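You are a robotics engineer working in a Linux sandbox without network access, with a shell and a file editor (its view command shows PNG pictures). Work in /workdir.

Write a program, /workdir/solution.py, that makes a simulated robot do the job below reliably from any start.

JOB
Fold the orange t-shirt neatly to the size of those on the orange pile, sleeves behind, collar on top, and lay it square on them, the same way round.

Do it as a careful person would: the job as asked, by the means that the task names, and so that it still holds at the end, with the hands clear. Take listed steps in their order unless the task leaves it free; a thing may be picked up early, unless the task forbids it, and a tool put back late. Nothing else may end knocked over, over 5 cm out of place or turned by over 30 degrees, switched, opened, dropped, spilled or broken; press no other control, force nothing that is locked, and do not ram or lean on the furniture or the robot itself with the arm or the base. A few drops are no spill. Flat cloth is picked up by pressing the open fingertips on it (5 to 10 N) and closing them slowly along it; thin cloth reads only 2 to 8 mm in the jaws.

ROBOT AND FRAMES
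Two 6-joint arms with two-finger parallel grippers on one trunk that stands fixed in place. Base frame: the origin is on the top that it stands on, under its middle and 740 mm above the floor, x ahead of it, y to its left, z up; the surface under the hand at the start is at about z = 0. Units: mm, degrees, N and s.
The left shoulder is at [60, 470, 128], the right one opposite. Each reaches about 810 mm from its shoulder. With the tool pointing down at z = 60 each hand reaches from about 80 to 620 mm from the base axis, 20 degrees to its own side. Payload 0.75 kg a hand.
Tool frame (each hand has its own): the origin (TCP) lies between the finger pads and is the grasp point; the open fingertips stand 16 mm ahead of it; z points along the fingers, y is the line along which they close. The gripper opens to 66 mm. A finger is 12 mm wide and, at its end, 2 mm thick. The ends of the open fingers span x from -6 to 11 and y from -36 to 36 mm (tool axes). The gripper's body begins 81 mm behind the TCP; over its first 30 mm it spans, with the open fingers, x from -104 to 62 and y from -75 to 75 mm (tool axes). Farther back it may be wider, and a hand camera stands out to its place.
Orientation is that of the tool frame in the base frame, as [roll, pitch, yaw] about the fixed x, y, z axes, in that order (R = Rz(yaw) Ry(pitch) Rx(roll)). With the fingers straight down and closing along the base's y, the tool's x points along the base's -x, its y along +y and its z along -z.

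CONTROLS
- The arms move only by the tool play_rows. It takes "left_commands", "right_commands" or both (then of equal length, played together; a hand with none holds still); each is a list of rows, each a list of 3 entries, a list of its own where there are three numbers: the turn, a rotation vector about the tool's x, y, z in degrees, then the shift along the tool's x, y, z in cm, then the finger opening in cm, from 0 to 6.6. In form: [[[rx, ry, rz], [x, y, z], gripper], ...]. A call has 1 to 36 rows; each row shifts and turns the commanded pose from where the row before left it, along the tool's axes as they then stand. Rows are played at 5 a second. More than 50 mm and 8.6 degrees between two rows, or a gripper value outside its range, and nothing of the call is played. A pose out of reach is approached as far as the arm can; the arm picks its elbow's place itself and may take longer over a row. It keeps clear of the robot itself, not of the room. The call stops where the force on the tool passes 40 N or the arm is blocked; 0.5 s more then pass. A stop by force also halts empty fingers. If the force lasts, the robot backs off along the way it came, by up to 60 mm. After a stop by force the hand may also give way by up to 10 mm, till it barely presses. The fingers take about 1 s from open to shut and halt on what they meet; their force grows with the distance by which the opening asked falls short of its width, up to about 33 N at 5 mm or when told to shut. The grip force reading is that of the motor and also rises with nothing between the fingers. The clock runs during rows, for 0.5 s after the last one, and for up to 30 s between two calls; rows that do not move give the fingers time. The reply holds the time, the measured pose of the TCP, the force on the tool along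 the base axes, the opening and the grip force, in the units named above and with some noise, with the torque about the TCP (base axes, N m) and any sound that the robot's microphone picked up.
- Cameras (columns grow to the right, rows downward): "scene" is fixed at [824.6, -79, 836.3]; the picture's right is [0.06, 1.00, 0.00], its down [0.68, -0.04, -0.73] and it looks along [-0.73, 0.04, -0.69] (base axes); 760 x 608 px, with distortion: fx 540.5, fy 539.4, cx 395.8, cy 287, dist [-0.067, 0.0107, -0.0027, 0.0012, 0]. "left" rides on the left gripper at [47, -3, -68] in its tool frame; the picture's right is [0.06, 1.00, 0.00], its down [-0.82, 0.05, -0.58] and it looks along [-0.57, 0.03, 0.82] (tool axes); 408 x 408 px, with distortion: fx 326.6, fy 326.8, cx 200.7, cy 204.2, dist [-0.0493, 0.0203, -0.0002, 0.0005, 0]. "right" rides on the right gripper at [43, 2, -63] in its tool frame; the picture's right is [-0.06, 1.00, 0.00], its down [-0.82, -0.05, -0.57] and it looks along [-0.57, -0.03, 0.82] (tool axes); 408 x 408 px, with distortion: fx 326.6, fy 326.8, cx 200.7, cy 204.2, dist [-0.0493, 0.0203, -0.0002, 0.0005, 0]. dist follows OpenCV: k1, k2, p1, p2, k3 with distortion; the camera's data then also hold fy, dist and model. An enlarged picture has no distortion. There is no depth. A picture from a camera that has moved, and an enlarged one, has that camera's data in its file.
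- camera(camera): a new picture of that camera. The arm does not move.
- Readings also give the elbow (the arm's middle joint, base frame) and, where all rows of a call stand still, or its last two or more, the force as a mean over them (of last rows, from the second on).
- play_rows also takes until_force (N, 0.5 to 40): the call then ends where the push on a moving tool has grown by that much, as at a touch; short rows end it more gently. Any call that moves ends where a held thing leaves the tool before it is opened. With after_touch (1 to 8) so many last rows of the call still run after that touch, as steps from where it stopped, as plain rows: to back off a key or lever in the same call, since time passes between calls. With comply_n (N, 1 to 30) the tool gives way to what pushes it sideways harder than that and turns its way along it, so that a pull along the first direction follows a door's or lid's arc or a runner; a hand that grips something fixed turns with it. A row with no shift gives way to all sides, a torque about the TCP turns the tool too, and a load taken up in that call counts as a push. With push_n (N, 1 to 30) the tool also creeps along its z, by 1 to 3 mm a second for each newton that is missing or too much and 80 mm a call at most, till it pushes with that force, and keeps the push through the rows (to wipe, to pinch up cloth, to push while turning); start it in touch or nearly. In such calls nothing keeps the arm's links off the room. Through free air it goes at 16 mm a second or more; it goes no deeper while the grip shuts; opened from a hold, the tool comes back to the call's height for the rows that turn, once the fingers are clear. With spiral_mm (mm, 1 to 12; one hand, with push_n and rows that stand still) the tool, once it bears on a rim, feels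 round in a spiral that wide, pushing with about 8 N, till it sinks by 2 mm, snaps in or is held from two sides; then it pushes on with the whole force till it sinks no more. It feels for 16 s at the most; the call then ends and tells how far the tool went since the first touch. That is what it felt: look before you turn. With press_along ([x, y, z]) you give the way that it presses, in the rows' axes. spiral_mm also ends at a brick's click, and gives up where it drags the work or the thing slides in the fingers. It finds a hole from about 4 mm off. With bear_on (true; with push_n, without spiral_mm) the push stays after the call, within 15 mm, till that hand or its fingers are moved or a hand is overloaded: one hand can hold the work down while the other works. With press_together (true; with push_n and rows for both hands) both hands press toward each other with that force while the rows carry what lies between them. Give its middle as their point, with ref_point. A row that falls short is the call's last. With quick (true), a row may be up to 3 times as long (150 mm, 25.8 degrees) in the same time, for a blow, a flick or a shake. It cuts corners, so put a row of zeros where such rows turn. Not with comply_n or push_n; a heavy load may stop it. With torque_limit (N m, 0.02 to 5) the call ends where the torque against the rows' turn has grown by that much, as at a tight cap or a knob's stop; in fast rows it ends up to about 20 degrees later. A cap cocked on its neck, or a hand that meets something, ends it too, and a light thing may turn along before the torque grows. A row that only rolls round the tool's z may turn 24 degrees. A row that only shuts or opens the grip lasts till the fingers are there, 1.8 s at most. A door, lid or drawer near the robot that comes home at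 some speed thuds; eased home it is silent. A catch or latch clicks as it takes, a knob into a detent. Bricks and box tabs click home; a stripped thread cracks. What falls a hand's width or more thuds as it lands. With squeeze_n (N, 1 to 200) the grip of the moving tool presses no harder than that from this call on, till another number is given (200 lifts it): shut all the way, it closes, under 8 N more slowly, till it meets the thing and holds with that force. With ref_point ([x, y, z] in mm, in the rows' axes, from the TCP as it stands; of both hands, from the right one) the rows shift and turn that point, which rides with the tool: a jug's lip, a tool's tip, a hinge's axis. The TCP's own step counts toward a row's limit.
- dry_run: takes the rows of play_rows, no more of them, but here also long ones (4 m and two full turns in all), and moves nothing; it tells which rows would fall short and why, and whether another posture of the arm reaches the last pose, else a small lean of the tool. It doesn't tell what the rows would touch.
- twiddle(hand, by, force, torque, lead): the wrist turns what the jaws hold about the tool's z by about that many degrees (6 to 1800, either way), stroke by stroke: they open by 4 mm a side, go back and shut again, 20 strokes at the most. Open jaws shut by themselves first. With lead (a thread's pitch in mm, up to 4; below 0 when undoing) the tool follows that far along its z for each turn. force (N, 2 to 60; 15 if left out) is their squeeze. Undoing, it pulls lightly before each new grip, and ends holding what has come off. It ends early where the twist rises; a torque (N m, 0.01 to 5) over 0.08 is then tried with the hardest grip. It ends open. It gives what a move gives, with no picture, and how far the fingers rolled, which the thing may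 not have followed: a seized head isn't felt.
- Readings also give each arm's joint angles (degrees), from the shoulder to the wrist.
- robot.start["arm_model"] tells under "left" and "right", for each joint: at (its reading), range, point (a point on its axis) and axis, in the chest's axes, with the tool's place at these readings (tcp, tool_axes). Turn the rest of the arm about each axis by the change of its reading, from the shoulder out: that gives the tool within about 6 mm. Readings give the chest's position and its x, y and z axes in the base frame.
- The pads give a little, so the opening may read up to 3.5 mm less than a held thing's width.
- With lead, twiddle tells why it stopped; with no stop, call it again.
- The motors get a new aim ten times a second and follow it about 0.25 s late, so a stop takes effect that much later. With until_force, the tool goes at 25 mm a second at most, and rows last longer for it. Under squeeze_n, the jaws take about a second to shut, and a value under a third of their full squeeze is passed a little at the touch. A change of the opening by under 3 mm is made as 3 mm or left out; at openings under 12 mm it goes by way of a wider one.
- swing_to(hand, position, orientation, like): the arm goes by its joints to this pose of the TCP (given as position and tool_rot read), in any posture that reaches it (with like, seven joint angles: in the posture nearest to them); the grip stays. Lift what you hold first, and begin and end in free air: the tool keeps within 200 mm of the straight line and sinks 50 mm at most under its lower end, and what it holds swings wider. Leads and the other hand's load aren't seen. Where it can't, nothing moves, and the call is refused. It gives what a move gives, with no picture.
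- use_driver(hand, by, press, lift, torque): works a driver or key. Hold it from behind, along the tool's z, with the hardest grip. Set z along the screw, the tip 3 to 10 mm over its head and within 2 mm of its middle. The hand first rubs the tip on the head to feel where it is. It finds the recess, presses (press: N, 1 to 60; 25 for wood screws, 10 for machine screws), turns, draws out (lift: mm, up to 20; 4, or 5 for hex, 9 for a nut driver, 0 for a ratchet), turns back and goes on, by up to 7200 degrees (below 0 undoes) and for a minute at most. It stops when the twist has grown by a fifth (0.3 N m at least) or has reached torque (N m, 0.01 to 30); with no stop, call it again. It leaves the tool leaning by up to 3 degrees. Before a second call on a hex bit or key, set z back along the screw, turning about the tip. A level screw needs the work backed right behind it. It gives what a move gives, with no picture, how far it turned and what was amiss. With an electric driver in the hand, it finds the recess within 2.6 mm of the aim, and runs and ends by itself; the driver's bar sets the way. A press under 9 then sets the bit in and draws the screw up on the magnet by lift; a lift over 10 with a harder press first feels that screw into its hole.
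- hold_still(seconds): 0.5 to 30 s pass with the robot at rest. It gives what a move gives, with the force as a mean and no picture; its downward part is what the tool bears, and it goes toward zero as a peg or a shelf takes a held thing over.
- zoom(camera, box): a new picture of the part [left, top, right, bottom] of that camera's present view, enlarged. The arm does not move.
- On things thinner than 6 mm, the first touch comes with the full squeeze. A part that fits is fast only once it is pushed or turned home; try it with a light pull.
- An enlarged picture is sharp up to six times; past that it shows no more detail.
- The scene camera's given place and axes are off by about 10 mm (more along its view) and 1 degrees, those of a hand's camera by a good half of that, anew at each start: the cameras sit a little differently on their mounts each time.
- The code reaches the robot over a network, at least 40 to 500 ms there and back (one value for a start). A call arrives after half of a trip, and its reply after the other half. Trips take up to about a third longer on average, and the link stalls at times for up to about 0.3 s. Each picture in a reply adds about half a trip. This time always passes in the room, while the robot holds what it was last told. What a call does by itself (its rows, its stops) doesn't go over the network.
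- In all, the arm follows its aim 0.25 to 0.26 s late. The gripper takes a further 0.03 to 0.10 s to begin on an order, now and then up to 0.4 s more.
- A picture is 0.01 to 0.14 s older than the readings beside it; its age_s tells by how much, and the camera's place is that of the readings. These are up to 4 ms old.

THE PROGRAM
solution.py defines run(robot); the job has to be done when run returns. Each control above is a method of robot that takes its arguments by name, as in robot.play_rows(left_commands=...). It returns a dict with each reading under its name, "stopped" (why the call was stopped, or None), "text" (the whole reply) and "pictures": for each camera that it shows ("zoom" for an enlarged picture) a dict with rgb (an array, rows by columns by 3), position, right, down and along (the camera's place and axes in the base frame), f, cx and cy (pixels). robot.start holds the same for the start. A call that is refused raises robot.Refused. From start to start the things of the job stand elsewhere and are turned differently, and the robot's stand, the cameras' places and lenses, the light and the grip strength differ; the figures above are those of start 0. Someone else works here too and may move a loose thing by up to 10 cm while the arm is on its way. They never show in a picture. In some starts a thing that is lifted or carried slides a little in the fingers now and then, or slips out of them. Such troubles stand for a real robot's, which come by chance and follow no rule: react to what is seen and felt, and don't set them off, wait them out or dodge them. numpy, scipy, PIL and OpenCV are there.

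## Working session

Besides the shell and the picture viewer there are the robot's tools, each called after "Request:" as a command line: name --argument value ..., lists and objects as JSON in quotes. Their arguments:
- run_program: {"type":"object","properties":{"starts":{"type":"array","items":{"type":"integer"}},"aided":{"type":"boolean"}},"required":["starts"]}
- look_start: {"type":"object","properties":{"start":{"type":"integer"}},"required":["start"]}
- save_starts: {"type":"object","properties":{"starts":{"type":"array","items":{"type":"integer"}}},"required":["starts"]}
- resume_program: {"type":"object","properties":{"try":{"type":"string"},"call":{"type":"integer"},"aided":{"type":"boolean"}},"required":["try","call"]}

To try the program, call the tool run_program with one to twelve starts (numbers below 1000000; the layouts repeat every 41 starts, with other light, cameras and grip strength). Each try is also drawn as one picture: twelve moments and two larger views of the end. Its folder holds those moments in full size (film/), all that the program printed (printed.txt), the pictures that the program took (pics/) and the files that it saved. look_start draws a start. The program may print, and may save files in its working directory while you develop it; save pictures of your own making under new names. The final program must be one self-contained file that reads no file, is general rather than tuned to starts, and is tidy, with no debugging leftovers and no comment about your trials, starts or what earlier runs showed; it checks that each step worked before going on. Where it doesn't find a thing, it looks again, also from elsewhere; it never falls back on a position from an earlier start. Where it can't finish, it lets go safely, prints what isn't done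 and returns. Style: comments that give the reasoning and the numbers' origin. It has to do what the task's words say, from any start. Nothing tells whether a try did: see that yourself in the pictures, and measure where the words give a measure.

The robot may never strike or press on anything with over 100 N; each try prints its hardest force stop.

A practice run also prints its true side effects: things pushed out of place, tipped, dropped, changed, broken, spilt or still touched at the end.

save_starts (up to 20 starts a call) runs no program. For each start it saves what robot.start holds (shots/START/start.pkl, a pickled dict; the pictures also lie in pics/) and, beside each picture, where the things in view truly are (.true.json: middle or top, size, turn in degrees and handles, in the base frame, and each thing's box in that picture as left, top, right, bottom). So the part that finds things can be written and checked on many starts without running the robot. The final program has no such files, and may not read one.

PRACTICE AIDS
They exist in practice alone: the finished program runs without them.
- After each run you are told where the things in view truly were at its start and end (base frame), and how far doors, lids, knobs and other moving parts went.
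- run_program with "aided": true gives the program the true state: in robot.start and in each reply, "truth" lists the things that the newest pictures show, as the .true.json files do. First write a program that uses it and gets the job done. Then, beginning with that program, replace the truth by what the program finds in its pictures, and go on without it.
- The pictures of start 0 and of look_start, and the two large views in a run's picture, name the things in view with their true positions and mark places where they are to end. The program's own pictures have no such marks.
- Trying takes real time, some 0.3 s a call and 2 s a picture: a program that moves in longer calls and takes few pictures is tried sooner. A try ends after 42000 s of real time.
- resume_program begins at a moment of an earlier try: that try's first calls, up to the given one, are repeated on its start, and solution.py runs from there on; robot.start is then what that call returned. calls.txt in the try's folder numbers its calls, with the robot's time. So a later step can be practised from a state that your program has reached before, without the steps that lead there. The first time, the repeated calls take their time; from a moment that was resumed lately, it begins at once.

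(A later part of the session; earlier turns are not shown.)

```bash
cd /workdir/dev; cat k.py; cat a.py
```

```text
from contextlib import suppress
from functools import cache, partial
from itertools import product

import cv2
import numpy as np
from scipy import ndimage
from scipy.optimize import least_squares
from scipy.sparse import csr_matrix
from scipy.sparse.csgraph import dijkstra
from scipy.spatial.transform import Rotation
import pickle, time  #D
_log = open('log.txt', 'a')  #D
np.set_printoptions(precision=1, suppress=True, linewidth=200)  #D
def log(*a): print(*a, file=_log, flush=True)  #D
def dump(name, x): pickle.dump(x, open(name + '.pkl', 'wb'))  #D

# ---------------------------------------------------------------------------
# The arms
# ---------------------------------------------------------------------------

HANDS = ('left', 'right')
SIDE = {'left': 1, 'right': -1}
SHOULDER = {hand: np.array([60.0, 470.0 * SIDE[hand], 128.0]) for hand in HANDS}
# Link lengths, the upper arm's kink and the joint ranges, as in arm_model.
UPPER_ARM, FOREARM, HAND, KINK = 305.9, 300.0, 199.7, 11.2
# The ranges are cut by the 5 degrees that a reading may be off. The elbow stays bent and
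# the wrist on one side of straight, so that the arm never passes a singular posture.
JOINT_MIN = np.array([-170.0, -99.0, 24.0, -160.0, 14.0, -169.0])
JOINT_MAX = np.array([170.0, 67.0, 172.0, 160.0, 121.0, 169.0])
FINGERTIP = np.array([2.5, 0.0, 16.0])  # middle of the fingers' ends, tool frame
FULLY_OPEN = 66.0
# Balls (x, y, z, radius; tool frame) round the finger rail, the motor, the camera,
# the wrist, the fingers and their tips.
HAND_BALLS = np.array([[0, 55, -100, 28], [0, -55, -100, 28], [-72, 0, -100, 36], [42, 0, -82, 28],
                       [0, 0, -120, 42], [0, 0, -195, 45], [0, 0, -40, 30], [0, 0, 4, 24]], float)
ARM_BALL = 36.0
BALL_RADII = np.r_[HAND_BALLS[:, 3], np.full(5, ARM_BALL)]
POLE_RADIUS = 28.0        # the trunk, a pole on the base axis
POLE_FOOT_RADIUS = 50.0
POLE_HEAD = (540.0, 95.0)  # above this height its head stands out this far
ARM_FOOT_RADIUS = 120.0
TABLE_HALF_WIDTH = 540.0  # the table reaches at least as far as the arms' feet
WALL_GAP = 80.0           # a wall may stand this little beyond its end
# From and to which y the arms may move; it grows on the pile's side.
FREE_Y = np.array([-1, 1]) * (TABLE_HALF_WIDTH + WALL_GAP)
ROW_MM, ROW_DEGREES = 48.0, 8.3  # just under what play_rows allows for a row


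def turn(axis, degrees):
    """Rotation matrices about the x (0), y (1) or z (2) axis."""
    angle = np.radians(np.asarray(degrees, float))
    i, j = (axis + 1) % 3, (axis + 2) % 3
    matrix = np.zeros(angle.shape + (3, 3))
    matrix[..., axis, axis] = 1
    matrix[..., i, i] = matrix[..., j, j] = np.cos(angle)
    matrix[..., j, i] = np.sin(angle)
    matrix[..., i, j] = -np.sin(angle)
    return matrix


def unit(vector):
    return vector / np.linalg.norm(vector, axis=-1, keepdims=True)


def heading(vector):
    return np.degrees(np.arctan2(vector[1], vector[0]))


def toward(degrees):
    return np.array([np.cos(np.radians(degrees)), np.sin(np.radians(degrees))])


def left_of(vector):
    return np.array([-vector[1], vector[0]])


def wrap(degrees):
    return (degrees + 180) % 360 - 180


def directions_of(degrees):
    return np.moveaxis(toward(degrees), 0, -1)


def distance(a, b):
    return np.linalg.norm(np.asarray(a, float) - b, axis=-1)


def forward(hand, q):
    """Elbow, wrist, TCP and tool axes for joint angles q (..., 6)."""
    waist = turn(2, q[..., 0])
    elbow = SHOULDER[hand] + UPPER_ARM * (waist @ turn(1, q[..., 1] + KINK))[..., 2]
    forearm = waist @ turn(1, q[..., 1] + q[..., 2])
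    wrist = elbow + FOREARM * forearm[..., 2]
    axes = forearm @ turn(2, q[..., 3]) @ turn(1, q[..., 4]) @ turn(2, q[..., 5])
    return elbow, wrist, wrist + HAND * axes[..., 2], axes


def inverse(hand, tcp, axes):
    """Joint angles for tool poses; out of reach they show a straight elbow."""
    wrist = tcp - HAND * axes[..., 2] - SHOULDER[hand]
    span = np.clip(np.linalg.norm(wrist, axis=-1), 20, UPPER_ARM + FOREARM - 1e-6)
    waist = np.degrees(np.arctan2(wrist[..., 1], wrist[..., 0]))
    upper = np.degrees(np.arctan2(np.hypot(wrist[..., 0], wrist[..., 1]), wrist[..., 2])
                       - np.arccos((UPPER_ARM**2 + span**2 - FOREARM**2) / (2 * UPPER_ARM * span)))
    bend = np.degrees(np.arccos((span**2 - UPPER_ARM**2 - FOREARM**2) / (2 * UPPER_ARM * FOREARM)))
    rest = np.swapaxes(turn(2, waist) @ turn(1, upper + bend), -1, -2) @ axes
    wrist_angles = np.degrees([np.arctan2(rest[..., 1, 2], rest[..., 0, 2]),
                               np.arccos(np.clip(rest[..., 2, 2], -1, 1)),
                               np.arctan2(rest[..., 2, 1], -rest[..., 2, 0])])
    return np.stack([waist, upper - KINK, bend + KINK, *wrist_angles], -1)


def fingertip(hand, q):
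    _, _, tcp, axes = forward(hand, q)
    return tcp + axes @ FINGERTIP


def balls(hand, q):
    """Centres (..., ball, 3) of the balls that stand for the hand and the forearm."""
    elbow, wrist, tcp, axes = forward(hand, q)
    on_hand = tcp[..., None, :] + HAND_BALLS[:, :3] @ np.swapaxes(axes, -1, -2)
    on_arm = elbow[..., None, :] + np.linspace(0, 0.8, 5)[:, None] * (wrist - elbow)[..., None, :]
    return np.concatenate([on_hand, on_arm], -2)


def allowed(hand, q, leeway=0.0):
    """Within the joint ranges and clear of the pole, the arm's foot, the table and the walls."""
    centres = balls(hand, q)
    x, y, z = np.moveaxis(centres, -1, 0)
    # By height, how far from the pole's axis and from its own the robot keeps an arm, as dry_run tells.
    pole = np.where(z + BALL_RADII > POLE_HEAD[0], POLE_HEAD[1] + 12, np.interp(z, [40, 100, 220], [72, 56, 42]))
    foot = np.interp(z, [200, 260], [125, 90])
    off_foot = np.hypot(x - SHOULDER[hand][0], y - SHOULDER[hand][1]) > foot + BALL_RADII - leeway
    return (((q >= JOINT_MIN) & (q <= JOINT_MAX)).all(-1)
            & (np.hypot(x, y) > pole + BALL_RADII - leeway / 2).all(-1)
            & ((y - BALL_RADII > FREE_Y[0] - leeway) & (y + BALL_RADII < FREE_Y[1] + leeway)).all(-1)
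            & off_foot[..., :len(HAND_BALLS)].all(-1)
            & (z > BALL_RADII + 6)[..., :len(HAND_BALLS) - 2].all(-1))


def reaches(hand, tips, axes, bend):
    """For many poses of the fingertips at once: whether the arm gets there with its elbow bent this much."""
    q = inverse(hand, tips - axes @ FINGERTIP, axes)
    good = ((q >= JOINT_MIN) & (q <= JOINT_MAX)).all(-1) & (q[..., 2] > bend)
    good[good] = allowed(hand, q[good])
    return good


def apart(q_left, q_right):
    """Whether the two arms stay clear of each other."""
    gaps = distance(balls('left', q_left)[..., :, None, :], balls('right', q_right)[..., None, :, :])
    return (gaps > BALL_RADII[:, None] + BALL_RADII + 12).all((-1, -2))


def tool_axes(yaw, lean=0.0, tilt=0.0):
    """Fingers down, closing across the heading yaw; lean swings them toward that heading
    (the fingertips stay level), tilt to its left."""
    return turn(2, yaw) @ turn(0, tilt) @ turn(1, -np.asarray(lean, float)) @ np.diag([-1.0, 1.0, -1.0])


def posture(hand, tip, yaw, level=False, lean=0.0, tilt=0.0):
    """Joint angles that put the fingertips at tip, as near to the given lean and tilt as the
    arm allows, or None. With level, the tilt is kept exactly."""
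    axes = tool_axes(yaw, lean, tilt)
    q = inverse(hand, tip - axes @ FINGERTIP, axes)
    if q[2] > 42 and allowed(hand, q):
        return q
    leans, tilts = np.meshgrid(np.arange(-55.0, 56, 5) if level else np.arange(-80.0, 81, 5),
                               [0.0] if level else np.arange(-70.0, 71, 7))
    leans, tilts = leans.ravel(), tilts.ravel()
    axes = tool_axes(yaw, leans, tilt + tilts)
    q = inverse(hand, tip - axes @ FINGERTIP, axes)
    # A nearly straight elbow follows poorly, so some lean is the smaller evil.
    cost = (leans - lean)**2 + 2 * tilts**2 + 2 * np.maximum(42 - q[:, 2], 0)**2
    within = np.nonzero(((q >= JOINT_MIN) & (q <= JOINT_MAX)).all(1))[0]
    good = within[allowed(hand, q[within])]
    return q[good[np.argmin(cost[good])]] if len(good) else None


def between(q_from, q_to, count=12):
    return q_from + np.linspace(0, 1, count + 1)[1:, None] * (q_to - q_from)


class Blocked(Exception):
    """A move was stopped or fell short."""


class Arms:
    """Moves the arms by true joint angles: the readings plus the offsets from calibration."""

    def __init__(self, robot):
        self.robot = robot
        self.reply = robot.start
        self.offset = {hand: np.zeros(6) for hand in HANDS}
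        self.commanded = {hand: self.read_pose(hand) for hand in HANDS}
        self.opening = {hand: min(FULLY_OPEN, robot.start[hand + '_width']) for hand in HANDS}
        self.holding = set()
        self.park = {hand: posture(hand, np.array([300.0, 420.0 * SIDE[hand], 270.0]), 0.0) for hand in HANDS}

    def read_pose(self, hand):
        return (np.array(self.reply[hand + '_position'], float),
                Rotation.from_euler('xyz', self.reply[hand + '_tool_rot'], degrees=True).as_matrix())

    def read_joints(self, hand):
        # The pose is read more finely than the joint angles are.
        return inverse(hand, *self.read_pose(hand))

    def joints(self, hand):
        return self.read_joints(hand) + self.offset[hand]

    def aim(self, hand):
        return inverse(hand, *self.commanded[hand]) + self.offset[hand]

    def tip(self, hand):
        return fingertip(hand, self.joints(hand))

    def width(self, hand):
        return self.reply[hand + '_width']

    def play(self, steps):
        """steps: a list of (aims, opening, pace). aims gives some hands joint angles, opening
        is in mm for these hands (None keeps it) and pace is the longest shift of a row."""
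        hands = [hand for hand in HANDS if any(hand in aims for aims, _, _ in steps)]
        now = {hand: self.aim(hand) for hand in hands}
        poses = {hand: [self.commanded[hand]] for hand in hands}
        openings = {hand: [] for hand in hands}
        for aims, opening, pace in steps:
            goal = {**now, **aims}
            count = 1
            while True:
                ahead = {hand: forward(hand, between(now[hand], goal[hand], count) - self.offset[hand])[2:] for hand in hands}
                excess = max(self._excess(*ahead[hand], *poses[hand][-1], min(pace, ROW_MM)) for hand in hands)
                if excess <= 1:
                    break
                if count > 200:
                    raise Blocked('the arm is not where its joints say')
                count = int(np.ceil(count * excess))
            for hand in hands:
                if opening is not None and hand in aims:
                    self.opening[hand] = opening
                poses[hand] += zip(*ahead[hand])
                openings[hand] += [self.opening[hand]] * count
            now = goal
        total = len(openings[hands[0]])
        for first in range(0, total, 36):
            last = min(first + 36, total)
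            rows = {hand + '_commands': [self._row(poses[hand][i], poses[hand][i + 1], openings[hand][i])
                                         for i in range(first, last)] for hand in hands}
            t0, c0 = time.time(), self.reply['clock']  #D
            self.reply = self.robot.play_rows(**rows)
            trouble = self.reply['stopped'] or next((key for key in self.reply if 'out of reach' in key), None)
            for hand in hands:
                self.commanded[hand] = self.read_pose(hand) if trouble else poses[hand][last]
            log('  play t=%.1f rows %d sim %.1f real %.0f' % (self.reply['clock'], last - first, self.reply['clock'] - c0, time.time() - t0), *['%s tip %s err %s F %s w %.1f/%.0f' % (h[0], self.tip(h), self.read_pose(h)[0] - poses[h][last][0], np.array(self.reply[h + '_force']), self.width(h), self.reply[h + '_finger_force']) for h in hands])  #D
            if trouble:
                log('TROUBLE', trouble, self.reply.get(trouble))  #D
                raise Blocked(trouble)

    @staticmethod
    def _excess(tcp, axes, tcp_before, axes_before, mm):
        """How many times as long as allowed the longest of the rows through these poses is."""
        shifts = distance(tcp, np.vstack([tcp_before, tcp[:-1]]))
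        turns = Rotation.from_matrix(np.swapaxes(np.vstack([axes_before[None], axes[:-1]]), 1, 2) @ axes).magnitude()
        return max(shifts.max() / mm, np.degrees(turns.max()) / ROW_DEGREES)

    @staticmethod
    def _row(before, after, opening):
        turned = Rotation.from_matrix(before[1].T @ after[1]).as_rotvec(degrees=True)
        shift = before[1].T @ (after[0] - before[0])
        return [turned.tolist(), (shift / 10).tolist(), float(opening) / 10]

    def route(self, hand, goal, floor=130.0):
        """Postures that lead the empty hand to goal, high over the table, or None."""
        start = self.aim(hand)
        others = self.aim('left' if hand == 'right' else 'right')
        lowest = min(floor, fingertip(hand, start)[2] - 8, fingertip(hand, goal)[2] - 8)
        raised = [np.r_[q[0], -12, 75, q[3:]] for q in (start, goal)]
        for stops in ([goal], [raised[1], goal], [*raised, goal], [self.park[hand], goal],
                      [raised[0], self.park[hand], raised[1], goal]):
            path = np.vstack([between(a, b) for a, b in zip([start] + stops, stops)])[1:]
            pair = (path, others) if hand == 'left' else (others, path)
            if allowed(hand, path, leeway=12).all() and apart(*pair).all() and fingertip(hand, path)[:, 2].min() > lowest:
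                return stops
        return None

    def travel(self, hand, goal, opening=FULLY_OPEN):
        stops = self.route(hand, goal)
        if stops is None:
            return False
        if len(stops) > 1 or np.abs(goal - self.aim(hand)).max() > 0.5 or opening != self.opening[hand]:
            self.play([({hand: q}, opening, ROW_MM) for q in stops])
        return True

    def go_park(self, hand):
        if hand not in self.holding and not self.travel(hand, self.park[hand]):
            self.play([({hand: self.park[hand]}, FULLY_OPEN, ROW_MM)])


# ---------------------------------------------------------------------------
# Taking hold of cloth and carrying it
# ---------------------------------------------------------------------------

HOVER_Z = 85.0     # fingertips clear a heap
AIM_Z = 28.0       # here the lag of the soft joints is read and made up for
PRESS_Z = -3.0     # the cloth is met at 3 mm and the arm gives about 1 mm a newton: 5 to 10 N
PRESS_SLIDE = 5.0  # under that push the soft joints let the fingertips slide this far outward
EMPTY = 1.0        # shut jaws read 0, and 2 to 8 mm with cloth


def solve_path(hand, way, skew, flip, level, give, hover_z):
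    """(strain, postures) that hover over the way's first row and go through all its rows, or None.
    The jaws are alike both ways round; flip -1 is the way round opposite to the rows' heading."""
    path, strains = [], []
    for *point, yaw, lean, tilt in [[*way[0, :2], way[0, 2] + hover_z, *way[0, 3:]], *way]:
        wish = (yaw + skew + 90 * (1 - flip), flip * lean, flip * tilt)
        q = posture(hand, np.array(point), wish[0], level or len(path) < 2, *wish[1:])
        if q is None or (path and np.abs(q - path[-1]).max() > 110):
            return None
        strains.append(1 - forward(hand, q)[3][:, 2] @ tool_axes(*wish)[:, 2])
        if path and strains[-1] > 1 - np.cos(np.radians(give)):
            return None
        path.append(q)
    path = np.array(path)
    if not allowed(hand, np.vstack([between(a, b, 4) for a, b in zip(path, path[1:])]), leeway=5).all():
        return None
    return 3 * strains[1] + strains[-1] + np.mean(strains) + np.abs(path[:, 5]).max() / 1500 + abs(skew) / 100, path


class Carry:
    """One grip with one or both hands, and the way that the fingertips go from there."""

    def __init__(self, ways, opening=44.0, pace=ROW_MM, skews=(0, 25, -25), level=False, give=180.0, hover_z=HOVER_Z):
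        """ways: for each hand rows of x, y, z, the heading of the ridge in its jaws, lean and tilt.
        skews: by how much the ridge may be turned where the arm could not reach otherwise.
        level: the tilt is kept all the way. give: by how many degrees the fingers may point otherwise."""
        self.ways = {hand: np.pad(way, ((0, 0), (0, 6 - way.shape[1]))) for hand, way in ways.items()}
        self.opening, self.pace = opening, pace
        self.footprint = None  # points round where the cloth will lie
        self.paths, self.strain = {}, np.inf
        choices = []
        for hand, way in self.ways.items():
            found = []
            for skew in skews:
                if min((strain for strain, _ in found), default=1) > 0.6 or (len(ways) == 2 and len(skews) > 3):
                    found += filter(None, (solve_path(hand, way, skew, flip, level, give, hover_z) for flip in (1, -1)))
            if not found:
                return
            choices.append(found)
        for chosen in sorted(product(*choices), key=lambda chosen: sum(strain for strain, _ in chosen)):
            paths = {hand: path for hand, (_, path) in zip(ways, chosen)}
            if len(ways) == 1 or apart(paths['left'], paths['right']).all():
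                self.paths, self.strain = paths, sum(strain for strain, _ in chosen)
                return

    @property
    def possible(self):
        return np.isfinite(self.strain)

    def postures(self, number):
        """Number 0 hovers, number 1 is at the first row."""
        return {hand: path[number] for hand, path in self.paths.items()}

    def __len__(self):
        return 1 + len(next(iter(self.ways.values())))


def easiest(carries):
    return min((carry for carry in carries if carry and carry.possible), key=lambda carry: carry.strain, default=None)


def first_possible(costs, build, traits, tries=30):
    """The cheapest candidate that the arms can carry out. Those whose traits are less than 1
    from a failed one's would likely fail too, and so move down the list."""
    ranks = costs.copy()
    for _ in range(tries):
        number = np.argmin(ranks)
        if np.isinf(ranks[number]):
            break
        carry = build(number)
        if carry.possible:
            carry.strain += costs[number] / 30
            return carry
        ranks[distance(traits, traits[number]) < 1] += 8
        ranks[number] = np.inf
    return None


def pinch_strain(hand, points, yaws):
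    """For many points at once: by how much the hand must lean to pinch there; inf where it cannot."""
    leans = np.arange(-45.0, 46, 15)
    strain = np.full(len(points), np.inf)
    for flip in (0, 180):
        axes = tool_axes(np.asarray(yaws, float)[..., None] + flip, leans)
        good = reaches(hand, lifted(points, 0.0)[:, None], axes, 36)
        strain = np.minimum(strain, np.where(good, 3 - 3 * np.cos(np.radians(leans)), np.inf).min(1))
    return strain


def shifted(hand, q, shift):
    """The posture with the hand shifted, but not turned."""
    _, _, tcp, axes = forward(hand, q)
    return inverse(hand, tcp + shift, axes)


def smooth(corners, spacing=70.0):
    """Rows along a polyline, no more than spacing mm and 45 degrees of heading apart."""
    corners = np.array(corners, float)
    rows = [corners[0]]
    for a, b in zip(corners, corners[1:]):
        count = max(1, distance(a[:3], b[:3]) / spacing, np.abs(a - b)[3:4].sum() / 45)
        rows += list(between(a, b, int(np.ceil(count))))
    return np.array(rows)


def hover(arms, carry):
    hands = list(carry.paths)
    for hand in HANDS:
        if hand not in hands:
            arms.go_park(hand)
    for order in (hands, hands[::-1]):
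        if all(arms.travel(hand, carry.paths[hand][0], carry.opening) for hand in order):
            return
        for hand in HANDS:
            arms.go_park(hand)
    raise Blocked('no way to the cloth')


def shut(arms, postures):
    arms.play([(postures, 0.0, ROW_MM)])
    arms.holding = set(postures)
    if min(arms.width(hand) for hand in postures) < EMPTY:
        raise Blocked('the fingers caught no cloth')


def pinch(arms, carry):
    hover(arms, carry)
    down = carry.postures(1)
    over = {hand: shifted(hand, q, [0, 0, AIM_Z]) for hand, q in down.items()}
    arms.play([(over, None, 30)])
    pressed = {}
    for hand, q in down.items():
        lag = np.clip(fingertip(hand, over[hand]) - arms.tip(hand), -10, 10)
        inward = unit(SHOULDER[hand][:2] - arms.tip(hand)[:2])
        pressed[hand] = shifted(hand, q, lag + [*PRESS_SLIDE * inward, PRESS_Z])
    arms.play([(pressed, None, 14)])
    shut(arms, pressed)
    log('pinched', [(h, arms.tip(h), fingertip(h, down[h]), arms.width(h)) for h in down])  #D


def follow(arms, carry, first=2, last=None):
    arms.play([(carry.postures(number), None, carry.pace) for number in range(first, last or len(carry))])
    if min(arms.width(hand) for hand in carry.paths) < EMPTY:
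        raise Blocked('the cloth slipped out')


def feel_table(arms, postures):
    """Sets the fingertips down where they should just meet the table, and tells how much higher they do."""
    over = {hand: shifted(hand, q, [0, 0, 22]) for hand, q in postures.items()}
    arms.play([(over, None, 30)])
    lags = {hand: np.clip(fingertip(hand, q) - arms.tip(hand), -10, 10) for hand, q in over.items()}
    arms.play([({hand: shifted(hand, q, lags[hand] + [0, 0, PRESS_Z]) for hand, q in postures.items()}, None, 10)])
    felt = {hand: (arms.tip(hand) - fingertip(hand, q))[2] for hand, q in postures.items()}
    log('  felt', felt)  #D
    return felt


def glide(arms, stretches, rises, pace):
    """Follows lists of postures, each hand higher by its rise. After each list the soft joints'
    lag is read and made up for. Returns the last aims."""
    lags = {hand: np.array([0, 0, 2.0]) for hand in rises}
    for stretch in stretches:
        aims = [{hand: shifted(hand, q, lags[hand] + [0, 0, rises[hand]]) for hand, q in postures.items()}
                for postures in stretch]
        arms.play([(postures, None, pace) for postures in aims])
        for hand, q in stretch[-1].items():
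            short = fingertip(hand, q) + [0, 0, rises[hand]] - arms.tip(hand)
            lags[hand] += np.array([0.5, 0.5, 0.8]) * np.clip(short, -8, 8)
    return aims[-1]


def let_go(arms, hands, opening, outs=None):
    """Opens a little, so as not to shove the cloth, draws the fingers out of it and rises.
    outs: each hand's way out; along its fingers if not given."""
    here = {hand: arms.aim(hand) for hand in hands}
    free, above = {}, {}
    for hand, q in here.items():
        out = outs[hand] if outs else np.array([0, 0, 4]) - 26 * forward(hand, q)[3][:, 2]
        free[hand] = next((p for p in (shifted(hand, q, part * out) for part in (1, 0.6)) if allowed(hand, p, 10)), q)
        raised = (shifted(hand, free[hand], [0, 0, rise]) for rise in (65, 45, 25))
        above[hand] = next((p for p in raised if allowed(hand, p, 10)), free[hand])
    arms.holding = set()
    arms.play([(here, opening, ROW_MM)])
    arms.play([(free, None, 18), (above, None, 30)])


def pinch_and_carry(arms, carry):
    pinch(arms, carry)
    follow(arms, carry)
    let_go(arms, list(carry.paths), carry.opening - 16)


def release(arms, hands, opening):
    """Lets go; cloth that a stopped move has left hanging is lowered first."""
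    for hand in sorted(arms.holding):
        tip, lowered = arms.tip(hand), None
        if tip[2] > 130 and arms.width(hand) > EMPTY:
            lowered = posture(hand, np.r_[tip[:2], 100.0], heading(-forward(hand, arms.aim(hand))[3][:, 0]))
        if lowered is not None and len(arms.route(hand, lowered, floor=60.0) or ()) == 1:
            with suppress(Blocked):
                arms.play([({hand: lowered}, None, 30)])
    with suppress(Blocked):
        let_go(arms, hands, opening)


# ---------------------------------------------------------------------------
# Where there is room
# ---------------------------------------------------------------------------

TO_ROBOT = np.minimum(distance(GRID, 0) - POLE_FOOT_RADIUS,
                      np.min([distance(GRID, SHOULDER[hand][:2]) for hand in HANDS], 0) - ARM_FOOT_RADIUS)


class Room:
    """The free part of the table."""

    def __init__(self, pile, far_edge):
        x, y = GRID[..., 0], GRID[..., 1]
        self.far_edge = far_edge
        self.to_edge = np.minimum.reduce([far_edge - x, x + 70, y - FREE_Y[0] - WALL_GAP, FREE_Y[1] - WALL_GAP - y])
        self.to_things = np.minimum(signed_distance(polygon_mask(pile.corners())) - 8, TO_ROBOT)
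        self.clearance = np.minimum(self.to_things, self.to_edge)

    def crowding(self, points, margin=25.0):
        """How much points (..., n, 2) lack of their margin to anything."""
        return (np.maximum(margin - map_value(self.clearance, points), 0)**2).mean(-1)**0.5


def placings(step=30.0, angle_step=15.0):
    """A grid of places and headings on the table: the places, the headings and their unit vectors."""
    x, y, angle = (part.ravel() for part in np.meshgrid(
        np.arange(30.0, 620, step), np.arange(-420.0, 421, step), np.arange(0.0, 360, angle_step)))
    return np.c_[x, y], angle, directions_of(angle)


def placed(shape, places, directions):
    """A shape (n, 2) at each of the places, its x along each of the directions."""
    lefts = directions[..., ::-1] * (-1, 1)
    return places[..., None, :] + shape[..., :1] * directions[..., None, :] + shape[..., 1:] * lefts[..., None, :]


def stretch(hand, points, easy=570.0):
    """How far points lie beyond where the hand reaches with its fingers about down."""
    far = distance(points, SHOULDER[hand][:2])
    return np.maximum(far - easy, 0) + np.maximum(230 - far, 0)
```

```bash
cd /workdir/dev; cat v.py; cat c.py; cat y.py
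```

```text
# ---------------------------------------------------------------------------
# Pictures and the map of the table
# ---------------------------------------------------------------------------

CELL = 2.0                     # mm a map cell
MAP_X, MAP_Y = (-200.0, 780.0), (-720.0, 720.0)
CLOTH_Z = 3.0                  # height of cloth that lies flat
# What the left of the open fingers may hide in a hand's picture, in focal lengths from its middle.
FINGER_SHADOW = np.array([[-0.7, -0.19], [-0.35, -0.32], [-0.26, -0.2], [-0.26, 0.0], [-0.44, 0.7], [-0.7, 0.7]])


def plane_grid(x_range, y_range, cell):
    return np.stack(np.meshgrid(np.arange(*x_range, cell), np.arange(*y_range, cell), indexing='ij'), -1)


GRID = plane_grid(MAP_X, MAP_Y, CELL).astype(np.float32)


def lifted(points, z):
    points = np.asarray(points)
    return np.concatenate([points, np.full(points.shape[:-1] + (1,), z, points.dtype)], -1)


def map_value(image, points):
    """A map's values at points of the table, interpolated."""
    cells = (np.asarray(points, float) - (MAP_X[0], MAP_Y[0])) / CELL
    return ndimage.map_coordinates(image, np.moveaxis(cells, -1, 0), order=1, mode='nearest', output=float)


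def disc(mm):
    size = 2 * int(round(mm / CELL)) + 1
    return cv2.getStructuringElement(cv2.MORPH_ELLIPSE, (size, size))


def grown(mask, mm):
    change = cv2.dilate if mm > 0 else cv2.erode
    return change(mask.astype(np.uint8), disc(abs(mm))) > 0


def signed_distance(mask):
    """Distance in mm to the mask's outline, below 0 inside."""
    inside, outside = (cv2.distanceTransform(m.astype(np.uint8), cv2.DIST_L2, 5) for m in (mask, ~mask))
    return CELL * np.where(mask, 0.5 - inside, outside - 0.5)


def polygon_mask(corners):
    cells = (np.asarray(corners) - (MAP_X[0], MAP_Y[0])) / CELL
    mask = np.zeros(GRID.shape[:2], np.uint8)
    return cv2.fillPoly(mask, [np.round(16 * cells[:, ::-1]).astype(np.int32)], 1, shift=4) > 0


def outline(mask):
    """The points of a mask's outline, in order."""
    contours, _ = cv2.findContours(mask.astype(np.uint8), cv2.RETR_EXTERNAL, cv2.CHAIN_APPROX_NONE)
    cells = max(contours, key=len)[:, 0]
    return GRID[cells[:, 1], cells[:, 0]].astype(float)


def area(mask):
    return float(mask.sum()) * CELL**2


def is_orange(rgb):
    """By the ratios of the colours, so that neither light nor shade matters. Overexposed, it turns yellow."""
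    red, green, blue = np.moveaxis(cv2.GaussianBlur(rgb, (0, 0), 0.8).astype(np.float32), -1, 0)
    return (red - blue > 0.25 * (red + blue) + 5) & (green > 0.4 * red) & (green < np.where(red > 235, 256, 0.88 * red))


def behind_fingers(x, y):
    """Whether the open fingers may hide the direction (x, y, 1) of a hand's camera."""
    edge = np.interp(y, FINGER_SHADOW[1:5, 1], FINGER_SHADOW[1:5, 0])
    top = np.interp(-np.abs(x), FINGER_SHADOW[:2, 0], FINGER_SHADOW[:2, 1])
    return (-np.abs(x) < edge) & (y > top)


class View:
    """A picture with its camera's place, which calibration may correct."""

    def __init__(self, picture, camera, readings):
        self.rgb, self.camera, self.readings = picture['rgb'], camera, readings
        self.focal = np.array([picture['f'], picture.get('fy', picture['f'])])
        self.middle = np.array([picture['cx'], picture['cy']])
        self.bend = np.array(picture.get('dist', np.zeros(5)), float)
        self.given_position = np.array(picture['position'], float)
        self.given_axes = np.array([picture['right'], picture['down'], picture['along']], float).T
        self.position, self.axes = self.given_position, self.given_axes
        self.joints = dict(readings)

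    def corrected(self, errors):
        """The camera's place for its errors: six joint offsets, a turn and a shift on the mount."""
        slip = Rotation.from_rotvec(errors[6:9], degrees=True).as_matrix()
        if self.camera not in HANDS:
            return self.given_position + self.given_axes @ errors[9:], self.given_axes @ slip
        _, _, tcp, axes = forward(self.camera, self.readings[self.camera] + np.array([np.zeros(6), errors[:6]]))
        change = axes[1] @ axes[0].T
        position = tcp[1] + change @ (self.given_position + self.given_axes @ errors[9:] - tcp[0])
        return position, change @ self.given_axes @ slip

    def correct(self, errors):
        self.position, self.axes = self.corrected(errors[self.camera])
        self.joints = {hand: self.readings[hand] + errors[hand][:6] for hand in HANDS}
        return self

    def pixels(self, points):
        """Where points of the room show; far off the picture for those that cannot show."""
        local = (points - self.position.astype(points.dtype)) @ self.axes.astype(points.dtype)
        depth = np.maximum(local[..., 2], 1)
        x, y = local[..., 0] / depth, local[..., 1] / depth
        k1, k2, p1, p2 = map(float, self.bend[:4])
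        r2 = np.minimum(x * x + y * y, 4)
        scale = 1 + k1 * r2 + k2 * r2 * r2
        bent = np.stack([x * scale + 2 * p1 * x * y + p2 * (r2 + 2 * x * x),
                         y * scale + p1 * (r2 + 2 * y * y) + 2 * p2 * x * y], -1)
        return np.where((r2 < 1.5)[..., None], bent * self.focal + self.middle, -1e4).astype(np.float32)

    def sample(self, image, points):
        at = self.pixels(points)
        return cv2.remap(image, at[..., 0], at[..., 1], cv2.INTER_LINEAR)

    def unhidden(self):
        """1 for the pixels that the robot does not cover, else 0."""
        rows, columns = self.rgb.shape[:2]
        clear = np.zeros((rows, columns), np.uint8)
        clear[2:-2, 2:-2] = 1
        if self.camera in HANDS:
            x, y = np.moveaxis((plane_grid((0, columns), (0, rows), 1) - self.middle) / self.focal, -1, 0)
            clear[behind_fingers(x, y).T] = 0
        parts = [([0, 0, z], POLE_RADIUS - 6) for z in range(90, 560, 12)]
        parts += [([0, 0, z], POLE_FOOT_RADIUS - 8) for z in (30, 60)] + [([0, 0, 620], POLE_HEAD[1])]
        for hand in HANDS:
            elbow = forward(hand, self.joints[hand])[0]
            parts += [(point, ARM_BALL) for point in between(SHOULDER[hand], elbow)]
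            parts += [(SHOULDER[hand] - [0, 0, down], 70) for down in (0, 70)]
            if hand != self.camera:
                parts += zip(balls(hand, self.joints[hand]), BALL_RADII + 8)
                parts.append((fingertip(hand, self.joints[hand]), 42))
        for centre, radius in parts:
            centre = np.array(centre, float)
            depth = (centre - self.position) @ self.axes[:, 2]
            at = self.pixels(centre)
            if depth > radius and at[0] > -1e3:
                cv2.circle(clear, (int(at[0]), int(at[1])), int(self.focal[0] * radius / depth), 0, -1)
        return clear


class TableMap:
    """The views laid onto a level plane and averaged; steep and near views count most."""

    def __init__(self, views=(), z=CLOTH_Z, pile=None):
        self.z, self.pile, self.views = z, pile, []
        self.weight = np.zeros(GRID.shape[:2], np.float32)
        self.sums = np.zeros(GRID.shape[:2] + (4,), np.float32)
        for view in views:
            self.add(view)

    def add(self, view):
        points = lifted(GRID, self.z)
        clear = view.unhidden()
        if self.pile is not None:
            box = view.pixels(self.pile.box(margin=3))
            if box.min() > -1e3:
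                cv2.fillConvexPoly(clear, cv2.convexHull(box.astype(np.int32)), 0)
        reach = distance(points, view.position).astype(np.float32)
        weight = (view.sample(clear.astype(np.float32), points) > 0.99) * (
            (view.position[2] - self.z) / reach)**8 * (400 / reach)**2
        layers = np.dstack([view.rgb, is_orange(view.rgb)]).astype(np.float32)
        self.weight += weight
        self.sums += weight[..., None] * view.sample(layers, points)
        self.views.append(view)

    @property
    def known(self):
        return self.weight > 0.01

    @property
    def well_seen(self):
        """Seen from less than about 40 degrees off the vertical."""
        return self.weight > 0.06

    @property
    def colour(self):
        return self.sums[..., :3] / np.maximum(self.weight, 1e-9)[..., None]

    @property
    def orange(self):
        return self.known & (self.sums[..., 3] > 0.5 * self.weight)

    def far_edge(self):
        """The x at which the light table top ends, at the dark floor or at a dark back rail."""
        grey = np.where(self.known & ~grown(self.orange, 25), self.colour.mean(-1), np.nan)
        grey = grey[:, np.abs(GRID[0, :, 1]) < 340]
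        step = int(16 / CELL)
        ratios = grey[step:] / grey[:-step]
        seen = np.isfinite(ratios).sum(1)
        drops = ((ratios < 0.82).sum(1) > 0.5 * seen) & (seen > 30) & (GRID[step:, 0, 0] > 160)
        return float(GRID[step:, 0, 0][drops][0]) if drops.any() else None


# ---------------------------------------------------------------------------
# Calibration: the joint readings are off by some degrees, the cameras sit loosely on their mounts
# ---------------------------------------------------------------------------

CAMERAS = HANDS + ('scene',)
# How large the errors are likely to be: joint offsets and turn on the mount in degrees,
# shift on the mount in mm (most along the view).
ERROR_SIZES = {'left': np.array([1.5, 0.5, 0.5, 3, 1.5, 2.5, 0.4, 0.4, 0.4, 3, 3, 8]),
               'scene': np.array([0, 0, 0, 0, 0, 0, 0.7, 0.7, 0.7, 6, 6, 14])}
ERROR_SIZES['right'] = ERROR_SIZES['left']
FEATURE_Z, FEATURE_CELL = 35.0, 0.8  # about the height of the heap and the pile


def cloth_features(view, centre):
    """Spots of the cloth's mottle and creases round centre: rough place, ray (camera axes), look."""
    points = lifted(plane_grid((-170, 170), (-170, 170), FEATURE_CELL) + centre, FEATURE_Z)
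    # Seen as from above, the same spot looks alike from any side.
    image = view.sample(view.rgb, points)
    cloth = cv2.morphologyEx(is_orange(image).astype(np.uint8), cv2.MORPH_CLOSE, np.ones((41, 41)))
    cloth &= cv2.erode(view.sample(view.unhidden(), points), np.ones((21, 21)))
    if cloth.sum() < 5000:
        return None
    grey = cv2.cvtColor(image, cv2.COLOR_RGB2GRAY)
    sift = cv2.SIFT_create(contrastThreshold=0.008)
    spots = list({spot.pt: spot for spot in sift.detect(grey, cloth) if spot.size > 3.5}.values())
    if len(spots) < 8:
        return None
    for spot in spots:
        spot.angle = 0
    spots, looks = sift.compute(grey, spots)
    places = lifted(points[0, 0, :2] + FEATURE_CELL * np.array([spot.pt[::-1] for spot in spots]), FEATURE_Z)
    return places, unit(places - view.position) @ view.axes, np.sqrt(looks / looks.sum(1, keepdims=True))


def matched_rays(views, centres):
    """Pairs of rays to the same spot: the two views' numbers and the two rays."""
    pairs = []
    for centre in centres:
        features = [(i, found) for i, view in enumerate(views) if (found := cloth_features(view, centre))]
        for n, (i, (places_i, rays_i, looks_i)) in enumerate(features):
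            for j, (places_j, rays_j, looks_j) in features[:n]:
                unlike = 2 - 2 * looks_i @ looks_j.T
                unlike[distance(places_i[:, None], places_j) > 80] = 9
                best, ranked = unlike.argmin(1), np.sort(unlike, 1)
                sure = np.nonzero((ranked[:, 0] < np.minimum(0.55 * ranked[:, 1], 0.25))
                                  & (unlike.argmin(0)[best] == np.arange(len(best))))[0]
                if len(sure) >= 6:
                    pairs += [(i, j, rays_i[k], rays_j[best[k]]) for k in sure[::1 + len(sure) // 50]]
    return [np.array(column) for column in zip(*pairs)]


def ray_gaps(poses, first, second, rays_first, rays_second):
    """By how many mm each pair of rays misses, and where it comes closest."""
    positions, axes = (np.array(part) for part in zip(*poses))
    a = np.einsum('nij,nj->ni', axes[first], rays_first)
    b = np.einsum('nij,nj->ni', axes[second], rays_second)
    across, base = np.cross(a, b), positions[second] - positions[first]
    sine = np.linalg.norm(across, axis=1) + 1e-6
    along = (np.cross(base, b) * across).sum(1) / sine**2
    return (base * across).sum(1) / sine, positions[first] + along[:, None] * a


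def fit_errors(views, pairs):
    """The cameras' errors that make the rays meet, and the gaps that remain."""
    def unpack(sizes):
        return {camera: ERROR_SIZES[camera] * part for camera, part in zip(CAMERAS, sizes.reshape(3, 12))}

    def gaps(sizes):
        errors = unpack(sizes)
        return ray_gaps([view.corrected(errors[view.camera]) for view in views], *pairs)[0]

    def misfit(sizes, tolerance):
        # False matches must not pull, so large gaps count less and less.
        gap = gaps(sizes) / tolerance
        return np.r_[0.5 * tolerance * np.sign(gap) * np.sqrt(np.log1p(gap**2)), sizes]

    sizes = np.zeros(36)
    for tolerance in (10, 3, 1):
        sizes = least_squares(misfit, sizes, args=(tolerance,), max_nfev=12).x
    return unpack(sizes), np.abs(gaps(sizes))


# ---------------------------------------------------------------------------
# Looking
# ---------------------------------------------------------------------------

class Outlooks:
    """Many postures in which a hand's camera looks down at the table."""

    def __init__(self, hand, arms, picture):
        tcp, axes = arms.read_pose(hand)
        view = View(picture, hand, {})
        mount, mount_axes = (view.position - tcp) @ axes, axes.T @ view.axes
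        x, y, z, bearing, slant, roll = np.random.default_rng(0).uniform(
            (40, -200, 270, 0, 0, 0), (680, 480, 600, 360, 42, 360), (24000, 6)).T
        places = np.c_[x, SIDE[hand] * y, z]
        camera_axes = turn(2, bearing) @ turn(1, 180 - slant) @ turn(2, roll)
        tool = camera_axes @ mount_axes.T
        q = inverse(hand, places - tool @ mount, tool)
        good = np.nonzero((q[:, 2] > 34) & (q[:, 4] > 22) & (np.abs(q[:, 3]) < 85) & (np.abs(q[:, 5]) < 150))[0]
        good = good[allowed(hand, q[good]) & (fingertip(hand, q[good])[:, 2] > 180)]
        self.joints, self.places, self.axes = q[good], places[good], camera_axes[good]

    def quality(self, points):
        """How well each posture shows each point: 0 where hidden, up to 1 from straight above."""
        rays = points - self.places[:, None]
        x, y, depth = np.moveaxis(rays @ self.axes, -1, 0)
        x, y = x / np.maximum(depth, 1), y / np.maximum(depth, 1)
        # The picture spans 0.62 focal lengths to each side; the rest is left for the pose's errors.
        shown = (np.maximum(np.abs(x), np.abs(y)) < 0.56) & ~behind_fingers(1.15 * x, y + 0.04)
        return shown * (-unit(rays)[..., 2])**2


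class Eyes:
    def __init__(self, robot, arms):
        self.robot, self.arms = robot, arms
        self.errors = {camera: np.zeros(12) for camera in CAMERAS}
        self.outlooks = {hand: Outlooks(hand, arms, robot.start['pictures'][hand]) for hand in HANDS}

    def take(self, camera):
        readings = {hand: self.arms.read_joints(hand) for hand in HANDS}
        return View(self.robot.camera(camera=camera)['pictures'][camera], camera, readings).correct(self.errors)

    def take_from(self, hand, q):
        """A picture from this posture, or None if the arm cannot get there."""
        if self.arms.route(hand, q) is None:
            self.arms.go_park(other(hand))
        if not self.arms.travel(hand, q):
            return None
        # The picture is up to 0.14 s older than the camera's place, so the arm has to be at rest.
        self.arms.play([({hand: q}, None, ROW_MM)])
        return self.take(hand)

    def ranked_outlooks(self, points):
        """(score, hand, posture), best first; a short way there counts a little."""
        points = points[::1 + len(points) // 120]
        found = []
        for hand in sorted(set(HANDS) - self.arms.holding):
            outlooks = self.outlooks[hand]
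            shown = outlooks.quality(points).mean(1)
            scores = shown * (1 - np.abs(outlooks.joints - self.arms.aim(hand)).max(1) / 1500)
            found += [(scores[i], hand, outlooks.joints[i]) for i in np.argsort(-scores)[:6] if shown[i] > 0]
        return sorted(found, key=lambda entry: -entry[0])

    def view_of(self, points):
        """A new picture that shows as much of these points as one picture can, or None."""
        for _, hand, q in self.ranked_outlooks(points):
            if view := self.take_from(hand, q):
                return view
        return None

    def fill(self, table, wanted, most):
        """Adds views to the map until the cells that wanted(table) asks for are seen well."""
        for _ in range(most):
            missing = grown(wanted(table) & ~table.well_seen, -4)
            if area(missing) < 200:
                break
            view = self.view_of(lifted(GRID[missing], table.z))
            if view is None:
                break
            table.add(view)
            if area(missing & table.well_seen) < 0.1 * area(missing):
                break
        return table

    def varied_views(self, hand, centres, count, seed):
        """Views of the cloth from postures as unlike each other as can be, which tells the errors apart."""
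        outlooks = self.outlooks[hand]
        ring = np.array([70 * toward(angle) for angle in range(0, 360, 45)])
        shown = [(outlooks.quality(lifted(centre + ring, FEATURE_Z)) > 0.45).all(1)
                 & (distance(outlooks.places, lifted(centre, FEATURE_Z)) < 520) for centre in centres]
        candidates = outlooks.joints[np.any(shown, 0)]
        if not len(candidates):
            return []
        scaled = candidates / (candidates.std(0) + 5)
        chosen = [seed % len(candidates)]
        while len(chosen) < count:
            chosen.append(int(np.argmax(distance(scaled[:, None], scaled[chosen]).min(1))))
        views = []
        while chosen:
            nearest = min(chosen, key=lambda i: np.abs(candidates[i] - self.arms.aim(hand)).max())
            chosen.remove(nearest)
            views.append(self.take_from(hand, candidates[nearest]))
        self.arms.go_park(hand)
        return [view for view in views if view]


def other(hand):
    return HANDS[hand == 'left']
```

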